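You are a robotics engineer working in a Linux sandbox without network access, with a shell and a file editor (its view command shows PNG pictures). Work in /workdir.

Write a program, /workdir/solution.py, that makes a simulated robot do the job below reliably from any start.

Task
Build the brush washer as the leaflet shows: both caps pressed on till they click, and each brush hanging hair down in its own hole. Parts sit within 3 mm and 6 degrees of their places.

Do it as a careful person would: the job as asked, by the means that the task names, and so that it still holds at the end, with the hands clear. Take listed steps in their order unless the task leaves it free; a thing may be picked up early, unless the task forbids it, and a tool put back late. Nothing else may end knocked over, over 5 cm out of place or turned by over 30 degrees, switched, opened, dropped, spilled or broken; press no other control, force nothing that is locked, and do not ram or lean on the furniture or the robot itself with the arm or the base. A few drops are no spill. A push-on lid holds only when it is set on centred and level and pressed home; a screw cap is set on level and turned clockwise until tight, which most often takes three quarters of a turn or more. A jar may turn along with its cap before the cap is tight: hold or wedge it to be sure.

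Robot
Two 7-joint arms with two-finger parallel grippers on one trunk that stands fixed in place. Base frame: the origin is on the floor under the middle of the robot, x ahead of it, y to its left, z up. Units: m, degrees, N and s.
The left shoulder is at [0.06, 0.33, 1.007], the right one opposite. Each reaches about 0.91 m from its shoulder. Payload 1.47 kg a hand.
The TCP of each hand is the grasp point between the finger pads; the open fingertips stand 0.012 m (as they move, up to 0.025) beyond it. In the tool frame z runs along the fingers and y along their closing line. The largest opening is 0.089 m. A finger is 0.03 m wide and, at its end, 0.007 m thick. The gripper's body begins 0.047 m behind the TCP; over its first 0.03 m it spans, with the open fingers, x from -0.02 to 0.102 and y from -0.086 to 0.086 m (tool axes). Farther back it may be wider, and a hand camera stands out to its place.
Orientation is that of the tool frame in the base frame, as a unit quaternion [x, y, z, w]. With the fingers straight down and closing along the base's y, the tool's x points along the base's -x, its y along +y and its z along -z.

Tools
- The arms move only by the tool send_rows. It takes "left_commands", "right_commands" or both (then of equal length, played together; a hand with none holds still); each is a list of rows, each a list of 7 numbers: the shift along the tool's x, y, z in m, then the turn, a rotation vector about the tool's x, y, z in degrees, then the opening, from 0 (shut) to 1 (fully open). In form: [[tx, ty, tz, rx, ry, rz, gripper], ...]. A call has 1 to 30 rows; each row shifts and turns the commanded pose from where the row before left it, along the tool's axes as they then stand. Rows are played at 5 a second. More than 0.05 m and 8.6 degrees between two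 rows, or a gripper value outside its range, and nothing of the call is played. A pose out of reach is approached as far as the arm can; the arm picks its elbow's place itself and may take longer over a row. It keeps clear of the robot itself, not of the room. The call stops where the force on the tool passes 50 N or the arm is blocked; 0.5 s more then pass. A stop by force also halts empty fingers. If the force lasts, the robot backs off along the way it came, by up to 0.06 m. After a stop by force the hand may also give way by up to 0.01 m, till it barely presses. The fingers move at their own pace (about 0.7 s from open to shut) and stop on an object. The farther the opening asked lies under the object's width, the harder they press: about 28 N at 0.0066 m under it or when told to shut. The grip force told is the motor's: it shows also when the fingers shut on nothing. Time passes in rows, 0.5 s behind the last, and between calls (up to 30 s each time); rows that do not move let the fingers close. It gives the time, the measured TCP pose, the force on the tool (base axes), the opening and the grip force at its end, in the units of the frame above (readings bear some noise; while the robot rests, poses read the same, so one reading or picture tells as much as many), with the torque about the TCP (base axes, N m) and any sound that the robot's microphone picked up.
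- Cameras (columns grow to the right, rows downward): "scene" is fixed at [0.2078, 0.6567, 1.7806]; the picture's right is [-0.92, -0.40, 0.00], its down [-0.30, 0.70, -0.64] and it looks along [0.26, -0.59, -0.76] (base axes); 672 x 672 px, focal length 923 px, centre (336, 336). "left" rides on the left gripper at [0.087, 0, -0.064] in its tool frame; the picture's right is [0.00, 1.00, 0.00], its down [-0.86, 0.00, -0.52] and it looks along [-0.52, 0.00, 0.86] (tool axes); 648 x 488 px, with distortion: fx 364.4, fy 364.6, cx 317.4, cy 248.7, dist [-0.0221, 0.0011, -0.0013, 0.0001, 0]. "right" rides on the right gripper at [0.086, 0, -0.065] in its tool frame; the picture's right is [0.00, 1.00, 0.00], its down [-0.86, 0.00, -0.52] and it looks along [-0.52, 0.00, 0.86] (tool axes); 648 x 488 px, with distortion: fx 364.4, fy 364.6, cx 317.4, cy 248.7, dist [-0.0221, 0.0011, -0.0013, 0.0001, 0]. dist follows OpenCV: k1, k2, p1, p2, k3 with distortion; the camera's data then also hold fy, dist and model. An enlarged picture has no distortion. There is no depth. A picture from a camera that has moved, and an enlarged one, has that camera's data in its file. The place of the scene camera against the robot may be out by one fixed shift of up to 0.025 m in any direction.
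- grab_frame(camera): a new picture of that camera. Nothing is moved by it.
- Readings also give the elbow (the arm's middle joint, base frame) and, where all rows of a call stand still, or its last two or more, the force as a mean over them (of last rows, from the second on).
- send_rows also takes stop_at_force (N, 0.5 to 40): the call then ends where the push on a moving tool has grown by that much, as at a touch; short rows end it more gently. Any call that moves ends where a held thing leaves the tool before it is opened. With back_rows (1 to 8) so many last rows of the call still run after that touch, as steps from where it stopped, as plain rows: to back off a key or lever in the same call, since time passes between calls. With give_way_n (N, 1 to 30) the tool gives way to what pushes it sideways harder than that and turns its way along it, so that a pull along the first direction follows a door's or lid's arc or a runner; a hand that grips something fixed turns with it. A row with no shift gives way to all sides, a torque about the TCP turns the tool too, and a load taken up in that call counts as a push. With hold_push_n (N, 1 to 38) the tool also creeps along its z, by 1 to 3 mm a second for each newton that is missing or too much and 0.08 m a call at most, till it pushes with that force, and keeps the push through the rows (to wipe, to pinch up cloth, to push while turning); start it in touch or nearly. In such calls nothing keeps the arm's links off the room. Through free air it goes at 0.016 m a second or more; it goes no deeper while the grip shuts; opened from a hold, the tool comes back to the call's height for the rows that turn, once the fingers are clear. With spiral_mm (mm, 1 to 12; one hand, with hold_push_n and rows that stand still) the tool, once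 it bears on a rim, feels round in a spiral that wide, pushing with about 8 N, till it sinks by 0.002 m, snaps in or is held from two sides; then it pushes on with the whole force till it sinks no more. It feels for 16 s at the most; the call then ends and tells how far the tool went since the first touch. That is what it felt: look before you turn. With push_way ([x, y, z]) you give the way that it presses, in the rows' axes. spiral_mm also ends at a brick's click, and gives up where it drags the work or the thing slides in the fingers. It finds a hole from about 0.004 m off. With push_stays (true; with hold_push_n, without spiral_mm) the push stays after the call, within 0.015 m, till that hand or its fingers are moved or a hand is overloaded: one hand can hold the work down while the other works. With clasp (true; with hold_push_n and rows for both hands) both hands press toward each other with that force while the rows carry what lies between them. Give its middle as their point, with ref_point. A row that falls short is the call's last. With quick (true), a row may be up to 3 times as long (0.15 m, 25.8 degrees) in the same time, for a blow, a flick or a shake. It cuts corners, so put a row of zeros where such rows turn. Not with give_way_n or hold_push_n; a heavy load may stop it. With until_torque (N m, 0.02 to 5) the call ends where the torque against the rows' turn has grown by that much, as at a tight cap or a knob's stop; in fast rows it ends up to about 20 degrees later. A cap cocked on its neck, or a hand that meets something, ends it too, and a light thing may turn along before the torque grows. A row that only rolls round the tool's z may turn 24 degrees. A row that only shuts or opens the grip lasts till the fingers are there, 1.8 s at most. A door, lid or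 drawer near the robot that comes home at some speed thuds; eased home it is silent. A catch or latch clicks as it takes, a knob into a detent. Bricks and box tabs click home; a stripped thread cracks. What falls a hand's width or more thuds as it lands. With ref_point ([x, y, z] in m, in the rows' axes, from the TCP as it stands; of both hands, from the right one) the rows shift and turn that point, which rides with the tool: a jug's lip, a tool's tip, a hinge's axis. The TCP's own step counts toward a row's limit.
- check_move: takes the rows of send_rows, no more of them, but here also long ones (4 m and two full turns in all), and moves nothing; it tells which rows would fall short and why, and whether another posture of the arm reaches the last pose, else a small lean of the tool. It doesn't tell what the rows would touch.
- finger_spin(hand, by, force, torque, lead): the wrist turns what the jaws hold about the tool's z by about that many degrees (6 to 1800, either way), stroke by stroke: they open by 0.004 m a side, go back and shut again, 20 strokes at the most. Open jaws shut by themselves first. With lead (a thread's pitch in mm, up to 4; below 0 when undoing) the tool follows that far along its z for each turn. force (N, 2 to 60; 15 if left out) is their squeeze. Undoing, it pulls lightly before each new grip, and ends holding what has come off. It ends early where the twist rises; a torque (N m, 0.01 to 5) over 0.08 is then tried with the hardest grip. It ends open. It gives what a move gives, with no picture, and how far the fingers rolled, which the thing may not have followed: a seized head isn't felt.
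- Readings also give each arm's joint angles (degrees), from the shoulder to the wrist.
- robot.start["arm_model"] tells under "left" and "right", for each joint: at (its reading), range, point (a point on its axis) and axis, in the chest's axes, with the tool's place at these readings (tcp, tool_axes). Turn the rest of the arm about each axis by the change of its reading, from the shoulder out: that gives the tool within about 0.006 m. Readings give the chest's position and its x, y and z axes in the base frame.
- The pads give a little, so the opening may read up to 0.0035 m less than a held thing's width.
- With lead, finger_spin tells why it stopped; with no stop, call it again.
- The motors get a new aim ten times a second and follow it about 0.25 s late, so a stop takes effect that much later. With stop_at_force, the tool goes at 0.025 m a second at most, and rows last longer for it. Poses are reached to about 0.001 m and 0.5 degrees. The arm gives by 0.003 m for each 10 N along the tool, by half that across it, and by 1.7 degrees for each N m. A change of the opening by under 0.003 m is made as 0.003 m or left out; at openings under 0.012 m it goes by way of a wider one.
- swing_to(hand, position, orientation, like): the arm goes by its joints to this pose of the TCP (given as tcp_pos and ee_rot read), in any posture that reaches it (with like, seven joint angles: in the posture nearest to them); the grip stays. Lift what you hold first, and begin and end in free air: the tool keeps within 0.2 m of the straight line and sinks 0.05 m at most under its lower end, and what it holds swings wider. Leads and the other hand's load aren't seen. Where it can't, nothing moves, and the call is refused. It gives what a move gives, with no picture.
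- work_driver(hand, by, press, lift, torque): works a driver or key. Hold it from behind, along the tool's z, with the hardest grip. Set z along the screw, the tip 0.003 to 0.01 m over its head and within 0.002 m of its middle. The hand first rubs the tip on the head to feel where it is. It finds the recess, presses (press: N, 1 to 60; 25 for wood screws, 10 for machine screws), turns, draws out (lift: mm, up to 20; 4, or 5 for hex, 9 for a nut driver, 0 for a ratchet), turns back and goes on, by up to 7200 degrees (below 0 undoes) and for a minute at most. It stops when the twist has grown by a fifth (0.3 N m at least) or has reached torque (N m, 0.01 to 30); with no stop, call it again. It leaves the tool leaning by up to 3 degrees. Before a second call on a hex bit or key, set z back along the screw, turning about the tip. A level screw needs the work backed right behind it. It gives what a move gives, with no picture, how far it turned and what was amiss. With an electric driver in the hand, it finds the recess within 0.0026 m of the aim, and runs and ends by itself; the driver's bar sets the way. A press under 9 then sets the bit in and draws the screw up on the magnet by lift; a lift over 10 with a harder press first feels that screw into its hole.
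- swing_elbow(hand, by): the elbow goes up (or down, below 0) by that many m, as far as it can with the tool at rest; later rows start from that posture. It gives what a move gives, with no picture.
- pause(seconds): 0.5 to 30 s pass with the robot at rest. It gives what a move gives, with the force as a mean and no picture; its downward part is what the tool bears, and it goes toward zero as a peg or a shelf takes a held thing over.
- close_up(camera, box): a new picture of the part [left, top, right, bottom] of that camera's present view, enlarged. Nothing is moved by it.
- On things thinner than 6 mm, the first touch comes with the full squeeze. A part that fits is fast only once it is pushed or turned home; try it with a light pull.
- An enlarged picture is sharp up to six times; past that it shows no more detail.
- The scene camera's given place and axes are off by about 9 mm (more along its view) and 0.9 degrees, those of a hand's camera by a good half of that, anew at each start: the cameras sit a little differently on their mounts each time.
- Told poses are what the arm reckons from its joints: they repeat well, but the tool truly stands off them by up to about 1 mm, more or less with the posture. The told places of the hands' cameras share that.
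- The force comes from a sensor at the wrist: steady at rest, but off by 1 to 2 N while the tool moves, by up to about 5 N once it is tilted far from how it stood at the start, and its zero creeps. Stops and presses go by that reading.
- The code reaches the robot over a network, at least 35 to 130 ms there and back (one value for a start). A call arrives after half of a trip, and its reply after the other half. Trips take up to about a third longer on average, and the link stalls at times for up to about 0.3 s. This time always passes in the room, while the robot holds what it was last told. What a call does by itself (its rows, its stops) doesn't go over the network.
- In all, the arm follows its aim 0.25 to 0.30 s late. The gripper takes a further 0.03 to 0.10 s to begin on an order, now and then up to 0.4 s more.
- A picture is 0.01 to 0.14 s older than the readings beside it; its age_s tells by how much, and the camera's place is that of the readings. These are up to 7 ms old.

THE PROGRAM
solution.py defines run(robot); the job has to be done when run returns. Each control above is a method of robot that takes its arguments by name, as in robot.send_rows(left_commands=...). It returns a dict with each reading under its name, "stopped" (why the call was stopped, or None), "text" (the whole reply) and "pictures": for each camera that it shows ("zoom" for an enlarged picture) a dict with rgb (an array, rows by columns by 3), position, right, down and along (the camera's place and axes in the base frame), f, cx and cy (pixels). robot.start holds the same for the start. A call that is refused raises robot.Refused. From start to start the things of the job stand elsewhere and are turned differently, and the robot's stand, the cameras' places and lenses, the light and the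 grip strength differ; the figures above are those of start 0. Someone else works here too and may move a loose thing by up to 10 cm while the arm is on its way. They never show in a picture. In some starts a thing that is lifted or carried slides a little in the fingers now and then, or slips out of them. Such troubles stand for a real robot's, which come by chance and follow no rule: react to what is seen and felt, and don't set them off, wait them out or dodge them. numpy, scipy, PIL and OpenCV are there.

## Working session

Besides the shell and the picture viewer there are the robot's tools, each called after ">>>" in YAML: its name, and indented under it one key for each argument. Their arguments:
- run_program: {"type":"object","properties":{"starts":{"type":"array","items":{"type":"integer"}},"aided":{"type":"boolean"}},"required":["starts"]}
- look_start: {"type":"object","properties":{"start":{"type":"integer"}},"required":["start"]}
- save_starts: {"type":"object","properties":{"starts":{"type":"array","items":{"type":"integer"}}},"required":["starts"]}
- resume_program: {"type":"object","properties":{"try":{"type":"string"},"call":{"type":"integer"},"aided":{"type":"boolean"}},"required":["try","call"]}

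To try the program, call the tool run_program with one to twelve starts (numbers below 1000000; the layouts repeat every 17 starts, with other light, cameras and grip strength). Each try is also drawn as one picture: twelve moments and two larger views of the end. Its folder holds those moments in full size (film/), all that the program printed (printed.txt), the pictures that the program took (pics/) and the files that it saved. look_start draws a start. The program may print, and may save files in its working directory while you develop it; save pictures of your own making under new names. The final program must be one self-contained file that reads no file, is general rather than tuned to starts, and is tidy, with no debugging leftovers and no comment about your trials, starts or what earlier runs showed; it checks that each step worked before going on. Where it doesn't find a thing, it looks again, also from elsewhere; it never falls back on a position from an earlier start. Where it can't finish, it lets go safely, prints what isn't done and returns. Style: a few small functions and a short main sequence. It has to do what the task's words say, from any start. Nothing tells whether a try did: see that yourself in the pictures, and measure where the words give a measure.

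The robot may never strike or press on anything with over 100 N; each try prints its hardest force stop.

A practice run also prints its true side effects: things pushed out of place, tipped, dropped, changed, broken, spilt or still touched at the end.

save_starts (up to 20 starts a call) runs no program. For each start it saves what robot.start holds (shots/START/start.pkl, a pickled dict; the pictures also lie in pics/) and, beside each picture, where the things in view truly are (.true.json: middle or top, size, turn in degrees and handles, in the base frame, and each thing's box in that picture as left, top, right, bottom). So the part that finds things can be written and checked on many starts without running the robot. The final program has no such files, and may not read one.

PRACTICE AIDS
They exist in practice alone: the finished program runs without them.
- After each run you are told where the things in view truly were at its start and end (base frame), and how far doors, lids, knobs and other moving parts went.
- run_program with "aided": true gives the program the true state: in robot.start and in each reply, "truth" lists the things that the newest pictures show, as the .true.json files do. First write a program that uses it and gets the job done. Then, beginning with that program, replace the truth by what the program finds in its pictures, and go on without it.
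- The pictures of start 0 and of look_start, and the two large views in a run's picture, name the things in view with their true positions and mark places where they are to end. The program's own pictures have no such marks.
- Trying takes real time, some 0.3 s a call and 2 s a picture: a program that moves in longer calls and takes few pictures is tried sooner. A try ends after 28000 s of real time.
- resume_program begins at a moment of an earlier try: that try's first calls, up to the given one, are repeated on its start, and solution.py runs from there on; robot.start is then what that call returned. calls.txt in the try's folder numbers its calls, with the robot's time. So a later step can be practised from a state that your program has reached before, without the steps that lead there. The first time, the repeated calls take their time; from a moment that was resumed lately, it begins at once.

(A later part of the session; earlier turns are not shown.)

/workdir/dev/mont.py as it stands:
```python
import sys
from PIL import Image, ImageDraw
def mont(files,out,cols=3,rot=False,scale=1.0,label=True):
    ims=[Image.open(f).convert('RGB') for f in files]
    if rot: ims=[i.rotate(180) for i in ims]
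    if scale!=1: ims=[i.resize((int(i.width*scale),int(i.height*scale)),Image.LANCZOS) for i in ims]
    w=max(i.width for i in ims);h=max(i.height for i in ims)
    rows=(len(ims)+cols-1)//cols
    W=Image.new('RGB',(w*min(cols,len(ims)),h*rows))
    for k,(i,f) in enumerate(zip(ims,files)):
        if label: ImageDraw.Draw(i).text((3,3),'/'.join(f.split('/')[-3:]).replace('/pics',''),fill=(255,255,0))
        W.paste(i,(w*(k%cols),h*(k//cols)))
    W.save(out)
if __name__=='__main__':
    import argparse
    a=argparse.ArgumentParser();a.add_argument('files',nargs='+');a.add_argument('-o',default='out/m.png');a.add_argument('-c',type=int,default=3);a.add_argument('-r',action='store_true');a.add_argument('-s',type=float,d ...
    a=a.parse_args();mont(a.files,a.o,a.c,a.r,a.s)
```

>>> run_program:
  starts: [209,210,211,212,213,214,215,216,217,218,219,220]

```text
start 209: the program ran to its end; ended at 854 s after 599 calls; force stops 0; side effects: none; picture: runs/059_start209/film.png
truly, at the start (base frame, m): washer base middle [0.64, -0.137, 0.774], turned -83.0 degrees; rinsing pot middle [0.592, 0.205, 0.792], turned -87.0 degrees; pot sieve middle [0.596, 0.115, 0.801], turned -87.0 degrees; washer post middle [0.682, 0.214, 0.845], turned -87.0 degrees; washer post middle [0.685, 0.154, 0.845], turned -87.0 degrees; brush rail middle [0.712, -0.422, 0.769], turned -91.0 degrees; orange brush middle [0.621, -0.422, 0.778], turned -1.0 degrees; teal brush middle [0.665, -0.423, 0.778], turned -1.0 degrees; pink brush middle [0.577, -0.422, 0.778], turned -1.0 degrees; post cap middle [0.688, 0.065, 0.772], turned -87.0 degrees; post cap middle [0.634, 0.062, 0.772], turned -87.0 degrees; washer part tray middle [0.63, 0.142, 0.77], turned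 -87.0 degrees; hanging part tray middle [0.646, -0.421, 0.768], turned -91.0 degrees
truly, at the end (base frame, m): washer base middle [0.64, -0.137, 0.774], turned -83.0 degrees; rinsing pot middle [0.61, -0.141, 0.8], turned -96.0 degrees; pot sieve middle [0.61, -0.141, 0.813], turned -82.0 degrees; washer post middle [0.664, -0.038, 0.853], turned -96.0 degrees; washer post middle [0.689, -0.226, 0.853], turned -109.0 degrees; brush rail middle [0.676, -0.133, 0.918], turned -82.0 degrees; orange brush middle [0.67, -0.086, 0.9], turned 5.0 degrees; teal brush middle [0.677, -0.133, 0.9], turned 2.0 degrees; pink brush middle [0.683, -0.181, 0.9], turned 3.0 degrees; post cap middle [0.664, -0.038, 0.931], turned -87.0 degrees; post cap middle [0.688, -0.226, 0.931], turned -103.0 degrees; hanging part tray middle [0.646, -0.421, 0.768], turned -91.0 degrees
truly, parts that move: brush drawer slides from 0 (shut) to 300 (open) mm: 0 at the start, 0 to 0 on the way, 0 at the end; mixing flap turns from 0 (shut) to 180 (open) degrees: 180 at the start, 180 to 180 on the way, 180 at the end

start 210: the program ran to its end; ended at 893 s after 609 calls; force stops 0; side effects: none; picture: runs/059_start210/film.png
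truly, at the start (base frame, m): washer base middle [0.7, -0.035, 0.774], turned -94.0 degrees; rinsing pot middle [0.658, 0.323, 0.792], turned -89.0 degrees; pot sieve middle [0.66, 0.233, 0.801], turned -89.0 degrees; washer post middle [0.748, 0.33, 0.845], turned -89.0 degrees; washer post middle [0.749, 0.27, 0.845], turned -89.0 degrees; brush rail middle [0.764, -0.344, 0.769], turned -87.0 degrees; orange brush middle [0.674, -0.351, 0.778], turned 3.0 degrees; teal brush middle [0.718, -0.348, 0.778], turned 3.0 degrees; pink brush middle [0.63, -0.353, 0.778], turned 3.0 degrees; post cap middle [0.751, 0.18, 0.772], turned -89.0 degrees; post cap middle [0.696, 0.179, 0.772], turned -89.0 degrees; blank sheet middle [0.68, -0.56, 0.76], its own corners [[0.599, -0.483, 0.761], [0.611, -0.648, 0.761], [0.76, -0.637, 0.761], [0.749, -0.473, 0.761]], 100% lying open
truly, at the end (base frame, m): washer base middle [0.7, -0.035, 0.774], turned -94.0 degrees; rinsing pot middle [0.669, -0.033, 0.8], turned -107.0 degrees; pot sieve middle [0.669, -0.034, 0.813], turned -93.0 degrees; washer post middle [0.729, -0.132, 0.853], turned -109.0 degrees; washer post middle [0.742, 0.057, 0.854], turned -92.0 degrees; brush rail middle [0.736, -0.037, 0.918], turned -94.0 degrees; orange brush middle [0.74, 0.01, 0.9], turned 12.0 degrees; teal brush middle [0.737, -0.037, 0.9], turned 13.0 degrees; pink brush middle [0.732, -0.086, 0.9], turned 3.0 degrees; post cap middle [0.742, 0.057, 0.931], turned -96.0 degrees; post cap middle [0.73, -0.132, 0.931], turned -118.0 degrees; blank sheet middle [0.68, -0.56, 0.76], its own corners [[0.599, -0.483, 0.761], [0.611, -0.648, 0.761], [0.76, -0.637, 0.761], [0.749, -0.473, 0.761]], 100% lying open; hanging part tray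 middle [0.698, -0.348, 0.768], turned -87.0 degrees
truly, parts that move: brush drawer slides from 0 (shut) to 300 (open) mm: 0 at the start, 0 to 0 on the way, 0 at the end; mixing flap turns from 0 (shut) to 180 (open) degrees: 180 at the start, 180 to 180 on the way, 180 at the end

start 211: the program ran to its end; ended at 1391 s after 853 calls; force stops 0; side effects: none; picture: runs/059_start211/film.png
truly, at the start (base frame, m): washer base middle [0.583, 0.056, 0.774], turned -88.0 degrees; rinsing pot middle [0.566, 0.385, 0.792], turned -87.0 degrees; pot sieve middle [0.57, 0.295, 0.801], turned -87.0 degrees; washer post middle [0.656, 0.394, 0.845], turned -87.0 degrees; washer post middle [0.659, 0.334, 0.845], turned -87.0 degrees; brush rail middle [0.662, -0.22, 0.769], turned -91.0 degrees; orange brush middle [0.572, -0.22, 0.778], turned -1.0 degrees; teal brush middle [0.616, -0.221, 0.778], turned -1.0 degrees; pink brush middle [0.528, -0.219, 0.778], turned -1.0 degrees; post cap middle [0.662, 0.244, 0.772], turned -87.0 degrees; post cap middle [0.608, 0.241, 0.772], turned -87.0 degrees; hanging part tray middle [0.596, -0.219, 0.768], turned -91.0 degrees
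truly, at the end (base frame, m): washer base middle [0.583, 0.056, 0.774], turned -88.0 degrees; rinsing pot middle [0.554, 0.055, 0.8], turned -114.0 degrees; pot sieve middle [0.554, 0.055, 0.813], turned -83.0 degrees; washer post middle [0.616, 0.152, 0.854], turned -97.0 degrees; washer post middle [0.623, -0.037, 0.854], turned 17.0 degrees; brush rail middle [0.62, 0.057, 0.918], turned -88.0 degrees; orange brush middle [0.619, 0.106, 0.9], turned 29.0 degrees; teal brush middle [0.621, 0.058, 0.9], turned 17.0 degrees; pink brush middle [0.623, 0.009, 0.9], turned 12.0 degrees; post cap middle [0.616, 0.152, 0.931], turned -3.0 degrees; post cap middle [0.623, -0.037, 0.931], turned -93.0 degrees; blank sheet middle [0.58, -0.46, 0.76], its own corners [[0.499, -0.383, 0.761], [0.511, -0.548, 0.761], [0.661, -0.537, 0.761], [0.649, -0.372, 0.761]], 100% lying open; washer part tray middle [0.604, 0.321, 0.77], turned -87.0 degrees; hanging part tray middle [0.597, -0.219, 0.768], turned -91.0 degrees
truly, parts that move: brush drawer slides from 0 (shut) to 300 (open) mm: 0 at the start, 0 to 0 on the way, 0 at the end; mixing flap turns from 0 (shut) to 180 (open) degrees: 180 at the start, 180 to 180 on the way, 180 at the end
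Trying again: the post slipped out of the fingers.
Trying again: the post slipped out of the fingers.
Trying again: the cap is not where it should be.

start 212: the program ran to its end; ended at 1023 s after 687 calls; force stops 0; side effects: none; picture: runs/059_start212/film.png
truly, at the start (base frame, m): washer base middle [0.665, -0.148, 0.774], turned -92.0 degrees; rinsing pot middle [0.593, 0.198, 0.792], turned -86.0 degrees; pot sieve middle [0.599, 0.108, 0.801], turned -86.0 degrees; washer post middle [0.683, 0.209, 0.845], turned -86.0 degrees; washer post middle [0.687, 0.149, 0.845], turned -86.0 degrees; brush rail middle [0.715, -0.423, 0.769], turned -91.0 degrees; orange brush middle [0.624, -0.423, 0.778], turned -2.0 degrees; teal brush middle [0.668, -0.424, 0.778], turned -2.0 degrees; pink brush middle [0.58, -0.422, 0.778], turned -2.0 degrees; post cap middle [0.693, 0.059, 0.772], turned -86.0 degrees; post cap middle [0.638, 0.055, 0.772], turned -86.0 degrees; hanging part tray middle [0.649, -0.422, 0.768], turned -91.0 degrees; blank sheet middle [0.63, -0.66, 0.76], its own corners [[0.549, -0.583, 0.761], [0.561, -0.748, 0.761], [0.71, -0.737, 0.761], [0.699, -0.573, 0.761]], 100% lying open
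truly, at the end (base frame, m): washer base middle [0.665, -0.148, 0.774], turned -92.0 degrees; rinsing pot middle [0.635, -0.147, 0.8], turned -105.0 degrees; pot sieve middle [0.634, -0.147, 0.813], turned -92.0 degrees; washer post middle [0.697, -0.245, 0.853], turned -110.0 degrees; washer post middle [0.705, -0.055, 0.853], turned -88.0 degrees; brush rail middle [0.701, -0.15, 0.918], turned -92.0 degrees; orange brush middle [0.704, -0.103, 0.9], turned 4.0 degrees; teal brush middle [0.701, -0.151, 0.9], turned 13.0 degrees; pink brush middle [0.699, -0.199, 0.9], turned -6.0 degrees; post cap middle [0.705, -0.055, 0.931], turned -85.0 degrees; post cap middle [0.697, -0.245, 0.931], turned -112.0 degrees; hanging part tray middle [0.648, -0.422, 0.768], turned -91.0 degrees
truly, parts that move: brush drawer slides from 0 (shut) to 300 (open) mm: 0 at the start, 0 to 0 on the way, 0 at the end; mixing flap turns from 0 (shut) to 180 (open) degrees: 180 at the start, 180 to 180 on the way, 180 at the end
Trying again: the post slipped out of the fingers.

start 213: the program ran to its end; ended at 873 s after 615 calls; force stops 0; side effects: none; picture: runs/059_start213/film.png
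truly, at the start (base frame, m): washer base middle [0.697, 0.004, 0.774], turned -89.0 degrees; rinsing pot middle [0.667, 0.359, 0.792], turned -92.0 degrees; pot sieve middle [0.663, 0.269, 0.801], turned -92.0 degrees; washer post middle [0.757, 0.361, 0.845], turned -92.0 degrees; washer post middle [0.755, 0.301, 0.845], turned -92.0 degrees; brush rail middle [0.761, -0.259, 0.769], turned -85.0 degrees; orange brush middle [0.671, -0.269, 0.778], turned 5.0 degrees; teal brush middle [0.715, -0.265, 0.778], turned 5.0 degrees; pink brush middle [0.627, -0.273, 0.778], turned 5.0 degrees; post cap middle [0.751, 0.211, 0.772], turned -92.0 degrees; post cap middle [0.696, 0.213, 0.772], turned -92.0 degrees; blank sheet middle [0.68, -0.51, 0.76], its own corners [[0.599, -0.433, 0.761], [0.611, -0.598, 0.761], [0.76, -0.587, 0.761], [0.749, -0.423, 0.761]], 100% lying open
truly, at the end (base frame, m): washer base middle [0.697, 0.004, 0.774], turned -89.0 degrees; rinsing pot middle [0.667, 0.004, 0.8], turned -125.0 degrees; pot sieve middle [0.667, 0.003, 0.813], turned -85.0 degrees; washer post middle [0.735, -0.09, 0.853], turned -106.0 degrees; washer post middle [0.732, 0.1, 0.853], turned -104.0 degrees; brush rail middle [0.733, 0.005, 0.918], turned -89.0 degrees; orange brush middle [0.734, 0.053, 0.9], turned 14.0 degrees; teal brush middle [0.734, 0.007, 0.9], turned 11.0 degrees; pink brush middle [0.734, -0.043, 0.9], turned 7.0 degrees; post cap middle [0.732, 0.1, 0.931], turned -88.0 degrees; post cap middle [0.734, -0.09, 0.931], turned -103.0 degrees; blank sheet middle [0.68, -0.51, 0.76], its own corners [[0.599, -0.433, 0.761], [0.611, -0.598, 0.761], [0.76, -0.587, 0.761], [0.749, -0.423, 0.761]], 100% lying open
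truly, parts that move: brush drawer slides from 0 (shut) to 300 (open) mm: 0 at the start, 0 to 0 on the way, 0 at the end; mixing flap turns from 0 (shut) to 180 (open) degrees: 180 at the start, 180 to 180 on the way, 180 at the end

start 214: the program ran to its end; ended at 896 s after 618 calls; force stops 0; side effects: none; picture: runs/059_start214/film.png
truly, at the start (base frame, m): washer base middle [0.566, -0.031, 0.774], turned -95.0 degrees; rinsing pot middle [0.575, 0.295, 0.792], turned -90.0 degrees; pot sieve middle [0.575, 0.205, 0.801], turned -90.0 degrees; washer post middle [0.665, 0.3, 0.845], turned -90.0 degrees; washer post middle [0.665, 0.24, 0.845], turned -90.0 degrees; brush rail middle [0.676, -0.31, 0.769], turned -90.0 degrees; orange brush middle [0.585, -0.312, 0.778], turned 0.0 degrees; teal brush middle [0.629, -0.312, 0.778], turned 0.0 degrees; pink brush middle [0.541, -0.312, 0.778], turned 0.0 degrees; post cap middle [0.665, 0.15, 0.772], turned -90.0 degrees; post cap middle [0.61, 0.15, 0.772], turned -90.0 degrees; hanging part tray middle [0.61, -0.31, 0.768], turned -90.0 degrees
truly, at the end (base frame, m): washer base middle [0.566, -0.031, 0.774], turned -95.0 degrees; rinsing pot middle [0.535, -0.029, 0.8], turned -123.0 degrees; pot sieve middle [0.534, -0.029, 0.813], turned -95.0 degrees; washer post middle [0.609, 0.06, 0.854], turned -111.0 degrees; washer post middle [0.593, -0.129, 0.853], turned -124.0 degrees; brush rail middle [0.601, -0.034, 0.918], turned -95.0 degrees; orange brush middle [0.605, 0.014, 0.9], turned 20.0 degrees; teal brush middle [0.6, -0.034, 0.9], turned 18.0 degrees; pink brush middle [0.597, -0.082, 0.9], turned 13.0 degrees; post cap middle [0.594, -0.129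, 0.931], turned -99.0 degrees; blank sheet middle [0.58, -0.56, 0.76], its own corners [[0.499, -0.483, 0.761], [0.511, -0.648, 0.761], [0.66, -0.637, 0.761], [0.649, -0.473, 0.761]], 100% lying open; hanging part tray middle [0.609, -0.31, 0.768], turned -90.0 degrees; washer part tray middle [0.61, 0.23, 0.77], turned -90.0 degrees
truly, parts that move: brush drawer slides from 0 (shut) to 300 (open) mm: 0 at the start, 0 to 0 on the way, 0 at the end; mixing flap turns from 0 (shut) to 180 (open) degrees: 180 at the start, 180 to 180 on the way, 180 at the end

start 215: the program ran to its end; ended at 888 s after 626 calls; force stops 0; side effects: none; picture: runs/059_start215/film.png
truly, at the start (base frame, m): washer base middle [0.473, 0.02, 0.774], turned -90.0 degrees; rinsing pot middle [0.475, 0.345, 0.792], turned -90.0 degrees; pot sieve middle [0.475, 0.255, 0.801], turned -90.0 degrees; washer post middle [0.565, 0.35, 0.845], turned -90.0 degrees; washer post middle [0.565, 0.29, 0.845], turned -90.0 degrees; brush rail middle [0.569, -0.249, 0.769], turned -87.0 degrees; orange brush middle [0.478, -0.256, 0.778], turned 3.0 degrees; teal brush middle [0.522, -0.254, 0.778], turned 3.0 degrees; pink brush middle [0.434, -0.258, 0.778], turned 3.0 degrees; post cap middle [0.565, 0.2, 0.772], turned -90.0 degrees; post cap middle [0.51, 0.2, 0.772], turned -90.0 degrees; hanging part tray middle [0.503, -0.252, 0.768], turned -87.0 degrees; washer part tray middle [0.51, 0.28, 0.77], turned -90.0 degrees; washer leaflet middle [0.715, 0.045, 0.893], turned -90.0 degrees; blank sheet middle [0.48, -0.51, 0.76], its own corners [[0.399, -0.433, 0.761], [0.411, -0.598, 0.761], [0.56, -0.587, 0.761], [0.549, -0.423, 0.761]], 100% lying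 open
truly, at the end (base frame, m): washer base middle [0.473, 0.02, 0.774], turned -90.0 degrees; rinsing pot middle [0.443, 0.021, 0.8], turned -120.0 degrees; pot sieve middle [0.443, 0.021, 0.813], turned -90.0 degrees; washer post middle [0.509, -0.074, 0.853], turned -119.0 degrees; washer post middle [0.508, 0.116, 0.853], turned -102.0 degrees; brush rail middle [0.508, 0.022, 0.918], turned -90.0 degrees; orange brush middle [0.509, 0.07, 0.9], turned 25.0 degrees; teal brush middle [0.509, 0.022, 0.9], turned 15.0 degrees; pink brush middle [0.509, -0.027, 0.9], turned 15.0 degrees; post cap middle [0.508, 0.116, 0.931], turned -90.0 degrees; post cap middle [0.509, -0.074, 0.931], turned -99.0 degrees; blank sheet middle [0.48, -0.51, 0.76], its own corners [[0.399, -0.433, 0.761], [0.411, -0.598, 0.761], [0.56, -0.587, 0.761], [0.549, -0.423, 0.761]], 100% lying open; washer part tray middle [0.51, 0.28, 0.77], turned -90.0 degrees; hanging part tray middle [0.502, -0.253, 0.768], turned -87.0 degrees
truly, parts that move: brush drawer slides from 0 (shut) to 300 (open) mm: 0 at the start, 0 to 0 on the way, 0 at the end; mixing flap turns from 0 (shut) to 180 (open) degrees: 180 at the start, 180 to 180 on the way, 180 at the end

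start 216: the program ran to its end; ended at 926 s after 629 calls; force stops 0; side effects: none; picture: runs/059_start216/film.png
truly, at the start (base frame, m): washer base middle [0.626, -0.142, 0.774], turned -89.0 degrees; rinsing pot middle [0.61, 0.19, 0.792], turned -87.0 degrees; pot sieve middle [0.614, 0.1, 0.801], turned -87.0 degrees; washer post middle [0.7, 0.199, 0.845], turned -87.0 degrees; washer post middle [0.703, 0.139, 0.845], turned -87.0 degrees; brush rail middle [0.714, -0.442, 0.769], turned -95.0 degrees; orange brush middle [0.623, -0.436, 0.778], turned -5.0 degrees; teal brush middle [0.667, -0.44, 0.778], turned -5.0 degrees; pink brush middle [0.579, -0.432, 0.778], turned -5.0 degrees; post cap middle [0.706, 0.049, 0.772], turned -87.0 degrees; post cap middle [0.651, 0.047, 0.772], turned -87.0 degrees
truly, at the end (base frame, m): washer base middle [0.626, -0.142, 0.774], turned -89.0 degrees; rinsing pot middle [0.597, -0.143, 0.8], turned -100.0 degrees; pot sieve middle [0.596, -0.143, 0.813], turned -88.0 degrees; washer post middle [0.665, -0.236, 0.853], turned -115.0 degrees; washer post middle [0.66, -0.046, 0.853], turned -101.0 degrees; brush rail middle [0.662, -0.142, 0.918], turned -89.0 degrees; orange brush middle [0.66, -0.094, 0.9], turned 8.0 degrees; teal brush middle [0.663, -0.142, 0.9], turned 14.0 degrees; pink brush middle [0.664, -0.191, 0.9], turned -1.0 degrees; post cap middle [0.66, -0.046, 0.931], turned -97.0 degrees; post cap middle [0.664, -0.236, 0.931], turned -87.0 degrees; hanging part tray middle [0.647, -0.436, 0.768], turned -95.0 degrees
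truly, parts that move: brush drawer slides from 0 (shut) to 300 (open) mm: 0 at the start, 0 to 0 on the way, 0 at the end; mixing flap turns from 0 (shut) to 180 (open) degrees: 180 at the start, 180 to 180 on the way, 180 at the end

start 217: the program ran to its end; ended at 882 s after 611 calls; force stops 0; side effects: none; picture: runs/059_start217/film.png
truly, at the start (base frame, m): washer base middle [0.526, -0.035, 0.774], turned -96.0 degrees; rinsing pot middle [0.516, 0.307, 0.792], turned -90.0 degrees; pot sieve middle [0.515, 0.217, 0.801], turned -90.0 degrees; washer post middle [0.607, 0.311, 0.845], turned -90.0 degrees; washer post middle [0.606, 0.251, 0.845], turned -90.0 degrees; brush rail middle [0.607, -0.316, 0.769], turned -86.0 degrees; orange brush middle [0.517, -0.324, 0.778], turned 4.0 degrees; teal brush middle [0.561, -0.321, 0.778], turned 4.0 degrees; pink brush middle [0.473, -0.326, 0.778], turned 4.0 degrees; post cap middle [0.605, 0.161, 0.772], turned -90.0 degrees; post cap middle [0.55, 0.162, 0.772], turned -90.0 degrees; washer part tray middle [0.551, 0.242, 0.77], turned -90.0 degrees; hanging part tray middle [0.541, -0.32, 0.768], turned -86.0 degrees; washer leaflet middle [0.765, -0.005, 0.893], turned -90.0 degrees
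truly, at the end (base frame, m): washer base middle [0.526, -0.035, 0.774], turned -96.0 degrees; rinsing pot middle [0.496, -0.031, 0.8], turned -93.0 degrees; pot sieve middle [0.496, -0.032, 0.813], turned -96.0 degrees; washer post middle [0.551, -0.133, 0.853], turned -112.0 degrees; washer post middle [0.573, 0.056, 0.853], turned -98.0 degrees; brush rail middle [0.562, -0.039, 0.918], turned -97.0 degrees; orange brush middle [0.568, 0.008, 0.9], turned 20.0 degrees; teal brush middle [0.564, -0.039, 0.9], turned 10.0 degrees; pink brush middle [0.557, -0.086, 0.9], turned 10.0 degrees; post cap middle [0.572, 0.056, 0.931], turned -95.0 degrees; post cap middle [0.551, -0.133, 0.931], turned -110.0 degrees; blank sheet middle [0.53, -0.56, 0.76], its own corners [[0.449, -0.483, 0.761], [0.461, -0.648, 0.761], [0.61, -0.637, 0.761], [0.599, -0.473, 0.761]], 100% lying open; hanging part tray middle [0.541, -0.32, 0.768], turned -86.0 degrees; washer part tray middle [0.55, 0.242, 0.77], turned -90.0 degrees
truly, parts that move: brush drawer slides from 0 (shut) to 300 (open) mm: 0 at the start, 0 to 0 on the way, 0 at the end; mixing flap turns from 0 (shut) to 180 (open) degrees: 180 at the start, 180 to 180 on the way, 180 at the end

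start 218: the program ran to its end; ended at 917 s after 650 calls; force stops 0; side effects: none; picture: runs/059_start218/film.png
truly, at the start (base frame, m): washer base middle [0.592, 0.006, 0.774], turned -98.0 degrees; rinsing pot middle [0.56, 0.354, 0.792], turned -87.0 degrees; pot sieve middle [0.565, 0.264, 0.801], turned -87.0 degrees; washer post middle [0.65, 0.364, 0.845], turned -87.0 degrees; washer post middle [0.653, 0.305, 0.845], turned -87.0 degrees; brush rail middle [0.666, -0.261, 0.769], turned -88.0 degrees; orange brush middle [0.575, -0.266, 0.778], turned 2.0 degrees; teal brush middle [0.619, -0.265, 0.778], turned 2.0 degrees; pink brush middle [0.531, -0.268, 0.778], turned 2.0 degrees; post cap middle [0.658, 0.215, 0.772], turned -87.0 degrees; post cap middle [0.603, 0.212, 0.772], turned -87.0 degrees; blank sheet middle [0.58, -0.51, 0.76], its own corners [[0.499, -0.433, 0.761], [0.511, -0.598, 0.761], [0.66, -0.587, 0.761], [0.649, -0.423, 0.761]], 100% lying open; tube drawer middle [0.646, -0.69, 0.648], slid to 0.0 (shut 0.0, open 0.3); mixing dish middle [0.795, -0.71, 0.767], turned -87.0 degrees
truly, at the end (base frame, m): washer base middle [0.592, 0.006, 0.774], turned -98.0 degrees; rinsing pot middle [0.562, 0.01, 0.8], turned -96.0 degrees; pot sieve middle [0.562, 0.01, 0.813], turned -98.0 degrees; washer post middle [0.64, 0.095, 0.853], turned -111.0 degrees; washer post middle [0.615, -0.093, 0.853], turned -108.0 degrees; brush rail middle [0.628, 0.0, 0.918], turned -98.0 degrees; orange brush middle [0.634, 0.047, 0.9], turned 19.0 degrees; teal brush middle [0.626, -0.001, 0.9], turned 20.0 degrees; pink brush middle [0.621, -0.048, 0.9], turned 11.0 degrees; post cap middle [0.615, -0.094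, 0.931], turned -102.0 degrees; post cap middle [0.641, 0.095, 0.931], turned -96.0 degrees; blank sheet middle [0.58, -0.51, 0.76], its own corners [[0.499, -0.433, 0.761], [0.511, -0.598, 0.761], [0.66, -0.587, 0.761], [0.649, -0.423, 0.761]], 100% lying open; washer part tray middle [0.598, 0.291, 0.77], turned -87.0 degrees; hanging part tray middle [0.6, -0.263, 0.768], turned -88.0 degrees
truly, parts that move: tube drawer slides from 0 (shut) to 300 (open) mm: 0 at the start, 0 to 0 on the way, 0 at the end; brush drawer slides from 0 (shut) to 300 (open) mm: 0 at the start, 0 to 0 on the way, 0 at the end; mixing flap turns from 0 (shut) to 180 (open) degrees: 180 at the start, 180 to 180 on the way, 180 at the end

start 219: the program ran to its end; ended at 859 s after 609 calls; force stops 0; side effects: none; picture: runs/059_start219/film.png
truly, at the start (base frame, m): washer base middle [0.645, 0.007, 0.774], turned -84.0 degrees; rinsing pot middle [0.622, 0.351, 0.792], turned -90.0 degrees; pot sieve middle [0.621, 0.261, 0.801], turned -90.0 degrees; washer post middle [0.712, 0.356, 0.845], turned -90.0 degrees; washer post middle [0.712, 0.296, 0.845], turned -90.0 degrees; brush rail middle [0.72, -0.278, 0.769], turned -90.0 degrees; orange brush middle [0.629, -0.28, 0.778], turned 0.0 degrees; teal brush middle [0.673, -0.28, 0.778], turned 0.0 degrees; pink brush middle [0.585, -0.281, 0.778], turned 0.0 degrees; post cap middle [0.711, 0.206, 0.772], turned -90.0 degrees; post cap middle [0.656, 0.206, 0.772], turned -90.0 degrees; hanging part tray middle [0.654, -0.278, 0.768], turned -90.0 degrees
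truly, at the end (base frame, m): washer base middle [0.645, 0.007, 0.774], turned -84.0 degrees; rinsing pot middle [0.615, 0.004, 0.8], turned -111.0 degrees; pot sieve middle [0.614, 0.004, 0.813], turned -83.0 degrees; washer post middle [0.67, 0.106, 0.853], turned -98.0 degrees; washer post middle [0.691, -0.083, 0.853], turned -115.0 degrees; brush rail middle [0.681, 0.012, 0.918], turned -84.0 degrees; orange brush middle [0.675, 0.059, 0.9], turned 14.0 degrees; teal brush middle [0.681, 0.012, 0.9], turned 12.0 degrees; pink brush middle [0.686, -0.036, 0.9], turned 15.0 degrees; post cap middle [0.671, 0.106, 0.931], turned -91.0 degrees; post cap middle [0.691, -0.083, 0.931], turned -98.0 degrees; blank sheet middle [0.63, -0.51, 0.76], its own corners [[0.549, -0.433, 0.761], [0.561, -0.598, 0.761], [0.711, -0.587, 0.761], [0.699, -0.422, 0.761]], 100% lying open; hanging part tray middle [0.652, -0.278, 0.768], turned -90.0 degrees; washer part tray middle [0.656, 0.286, 0.77], turned -90.0 degrees
truly, parts that move: brush drawer slides from 0 (shut) to 300 (open) mm: 0 at the start, 0 to 0 on the way, 0 at the end; mixing flap turns from 0 (shut) to 180 (open) degrees: 180 at the start, 180 to 180 on the way, 180 at the end

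start 220: the program ran to its end; ended at 875 s after 598 calls; force stops 0; side effects: none; picture: runs/059_start220/film.png
truly, at the start (base frame, m): washer base middle [0.531, 0.008, 0.774], turned -84.0 degrees; rinsing pot middle [0.523, 0.376, 0.792], turned -91.0 degrees; pot sieve middle [0.521, 0.286, 0.801], turned -91.0 degrees; washer post middle [0.614, 0.379, 0.845], turned -91.0 degrees; washer post middle [0.612, 0.319, 0.845], turned -91.0 degrees; brush rail middle [0.624, -0.294, 0.769], turned -89.0 degrees; orange brush middle [0.534, -0.297, 0.778], turned 1.0 degrees; teal brush middle [0.578, -0.296, 0.778], turned 1.0 degrees; pink brush middle [0.49, -0.298, 0.778], turned 1.0 degrees; post cap middle [0.61, 0.229, 0.772], turned -91.0 degrees; post cap middle [0.555, 0.23, 0.772], turned -91.0 degrees; washer part tray middle [0.557, 0.31, 0.77], turned -91.0 degrees; hanging part tray middle [0.558, -0.295, 0.768], turned -89.0 degrees; washer leaflet middle [0.765, 0.045, 0.893], turned -90.0 degrees
truly, at the end (base frame, m): washer base middle [0.531, 0.008, 0.774], turned -84.0 degrees; rinsing pot middle [0.501, 0.004, 0.8], turned -108.0 degrees; pot sieve middle [0.501, 0.004, 0.813], turned -87.0 degrees; washer post middle [0.556, 0.106, 0.853], turned -115.0 degrees; washer post middle [0.577, -0.083, 0.853], turned -115.0 degrees; brush rail middle [0.566, 0.011, 0.918], turned -84.0 degrees; orange brush middle [0.562, 0.059, 0.9], turned 25.0 degrees; teal brush middle [0.566, 0.012, 0.9], turned 18.0 degrees; pink brush middle [0.572, -0.037, 0.9], turned 7.0 degrees; post cap middle [0.556, 0.106, 0.931], turned -96.0 degrees; post cap middle [0.577, -0.083, 0.931], turned -116.0 degrees; blank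 sheet middle [0.53, -0.51, 0.76], its own corners [[0.449, -0.433, 0.761], [0.461, -0.598, 0.761], [0.61, -0.587, 0.761], [0.599, -0.423, 0.761]], 100% lying open; washer part tray middle [0.557, 0.31, 0.77], turned -91.0 degrees; hanging part tray middle [0.556, -0.295, 0.768], turned -89.0 degrees
truly, parts that move: brush drawer slides from 0 (shut) to 300 (open) mm: 0 at the start, 0 to 0 on the way, 0 at the end; mixing flap turns from 0 (shut) to 180 (open) degrees: 180 at the start, 180 to 180 on the way, 180 at the end
```

```bash
cd /workdir && ls runs/059_start214 runs/059_start214/film && ls runs/059_start214/pics | tail -12 && cat runs/059_start214/printed.txt && tail -25 runs/059_start214/calls.txt | cut -c1-200; cat dev/chk.py
```

```text
runs/059_start214:
calls.txt
film
film.png
pics
printed.txt
solution.py

runs/059_start214/film:
00_0s.png
01_40s.png
02_74s.png
03_99s.png
04_143s.png
05_202s.png
06_287s.png
07_406s.png
08_566s.png
09_675s.png
10_790s.png
11_896s.png
649_zoom.json
649_zoom.png
653_zoom.json
653_zoom.png
657_zoom.json
657_zoom.png
662_zoom.json
662_zoom.png
666_zoom.json
666_zoom.png
670_zoom.json
670_zoom.png
594 866.4 s send_rows
595 867.5 s pause
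596 867.5 s close_up
597 870.1 s send_rows
598 870.9 s send_rows
599 872.0 s pause
600 872.1 s close_up
601 875.1 s send_rows
602 876.8 s send_rows
603 877.8 s pause
604 877.9 s close_up
605 879.6 s send_rows
606 881.7 s send_rows
607 882.8 s pause
608 882.8 s close_up
609 884.4 s send_rows
610 886.0 s send_rows
611 887.1 s pause
612 887.2 s close_up
613 888.8 s send_rows
614 889.6 s send_rows
615 890.7 s pause
616 890.8 s close_up
617 894.5 s send_rows
618 896.1 s send_rows
"""chk.py RUN < lines: start bx by yaw | pot sieve post post rail orange teal pink cap cap (x y in mm, from the reply's end truth)"""
import sys,re,glob,numpy as np
seats=dict(pot=[(0,-30)],sieve=[(0,-30)],post=[(95,36),(-95,36)],rail=[(0,36)],orange=[(-48,36)],teal=[(0,36)],pink=[(48,36)],cap=[(95,36),(-95,36)])
names='pot sieve post post rail orange teal pink cap cap'.split()
for line in sys.stdin:
    v=[float(x) for x in line.replace('|',' ').split()]
    if not v: continue
    s,b,yaw,P=int(v[0]),np.array(v[1:3]),v[3],np.array(v[4:]).reshape(-1,2)
    logs=glob.glob(f'/workdir/runs/{sys.argv[1]}_start{s}/log2.txt')
    if logs:
        ys=[float(x) for x in re.findall(r'CAL yaw (\S+) \[',open(logs[0]).read())]; m=(np.mean(ys)-yaw+90)%180-90
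        yaw+=np.clip(m,-.5,.5)
    a=np.radians(yaw); R=np.array([[np.cos(a),-np.sin(a)],[np.sin(a),np.cos(a)]])
    d=[min(np.linalg.norm(p-b-R@q) for q in seats[n]) for n,p in zip(names,P)]
    print(s,f'worst {max(d):.1f} {names[int(np.argmax(d))]:6}',np.round(d,1).tolist())
```

View /workdir/runs/059_start214/film.png

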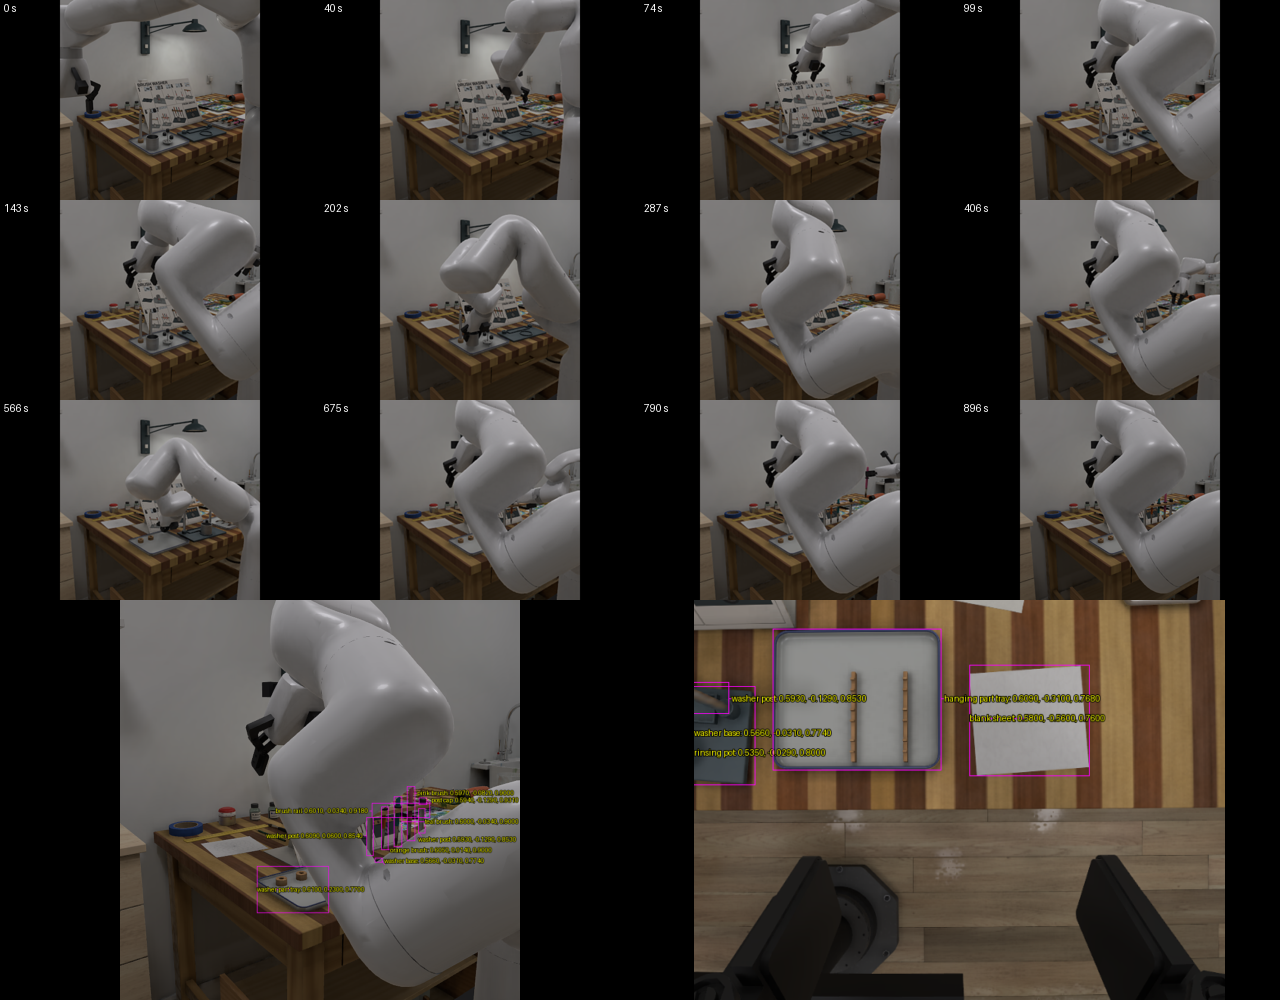

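```bash
cd /workdir && python3 dev/mont.py $(ls runs/059_start214/pics/*.png | tail -9) -c 3 -s 0.7 -o out/a.png; python3 dev/chk.py 059 <<'E'
209 640 -137 -83 | 610 -141 610 -141 664 -38 689 -226 676 -133 670 -86 677 -133 683 -181 664 -38 688 -226
210 700 -35 -94 | 669 -33 669 -34 729 -132 742 57 736 -37 740 10 737 -37 732 -86 742 57 730 -132
211 583 56 -88 | 554 55 554 55 616 152 623 -37 620 57 619 106 621 58 623 9 616 152 623 -37
212 665 -148 -92 | 635 -147 634 -147 697 -245 705 -55 701 -150 704 -103 701 -151 699 -199 705 -55 697 -245
213 697 4 -89 | 667 4 667 3 735 -90 732 100 733 5 734 53 734 7 734 -43 732 100 734 -90
214 566 -31 -95 | 535 -29 534 -29 609 60 593 -129 601 -34 605 14 600 -34 597 -82 594 -129
215 473 20 -90 | 443 21 443 21 509 -74 508 116 508 22 509 70 509 22 509 -27 508 116 509 -74
216 626 -142 -89 | 597 -143 596 -143 665 -236 660 -46 662 -142 660 -94 663 -142 664 -191 660 -46 664 -236
217 526 -35 -96 | 496 -31 496 -32 551 -133 573 56 562 -39 568 8 564 -39 557 -86 572 56 551 -133
218 592 6 -98 | 562 10 562 10 640 95 615 -93 628 0 634 47 626 -1 621 -48 615 -94 641 95
219 645 7 -84 | 615 4 614 4 670 106 691 -83 681 12 675 59 681 12 686 -36 671 106 691 -83
220 531 8 -84 | 501 4 501 4 556 106 577 -83 566 11 562 59 566 12 572 -37 556 106 577 -83
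E
for s in $(seq 209 220); do echo "== $s: $(cat runs/059_start$s/printed.txt | tr '\n' '|')"; done; cmp solution.py runs/059_start214/solution.py && echo same
```

```text
209 worst 1.9 post   [0.4, 0.4, 0.4, 1.9, 0.5, 1.0, 1.3, 1.6, 0.4, 1.1]
210 worst 1.5 sieve  [1.1, 1.5, 0.4, 0.6, 0.5, 0.8, 1.2, 0.8, 0.6, 0.8]
211 worst 2.4 pink   [1.0, 1.0, 0.4, 1.0, 1.1, 1.9, 2.2, 2.4, 0.4, 1.0]
212 worst 2.2 orange [0.1, 1.0, 1.0, 1.0, 0.7, 2.2, 1.7, 1.8, 1.0, 1.0]
213 worst 2.6 teal   [0.5, 0.5, 0.5, 0.8, 0.4, 1.9, 2.6, 0.4, 0.8, 0.7]
214 worst 2.2 sieve  [1.3, 2.2, 1.2, 0.6, 0.9, 1.1, 1.9, 0.7, 0.5]
215 worst 2.2 rail   [1.0, 1.0, 1.0, 1.4, 2.2, 2.0, 2.0, 1.0, 1.4, 1.0]
216 worst 2.0 pink   [1.1, 0.5, 1.4, 0.5, 0.6, 1.3, 1.2, 2.0, 0.5, 0.5]
217 worst 2.2 teal   [0.9, 0.2, 0.9, 1.3, 0.3, 1.5, 2.2, 0.5, 0.4, 0.9]
218 worst 2.6 teal   [0.3, 0.3, 0.9, 0.6, 1.0, 1.6, 2.6, 1.5, 1.1, 0.1]
219 worst 1.3 rail   [0.2, 1.2, 1.2, 0.8, 1.3, 0.9, 1.3, 1.0, 0.8, 0.8]
220 worst 1.1 rail   [0.9, 0.9, 0.9, 0.4, 1.1, 0.5, 0.8, 1.0, 0.9, 0.4]
== 209: 
== 210: 
== 211: Trying again: the post slipped out of the fingers.|Trying again: the post slipped out of the fingers.|Trying again: the cap is not where it should be.|
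== 212: Trying again: the post slipped out of the fingers.|
== 213: 
== 214: 
== 215: 
== 216: 
== 217: 
== 218: 
== 219: 
== 220: 
same
```

View /workdir/out/a.png

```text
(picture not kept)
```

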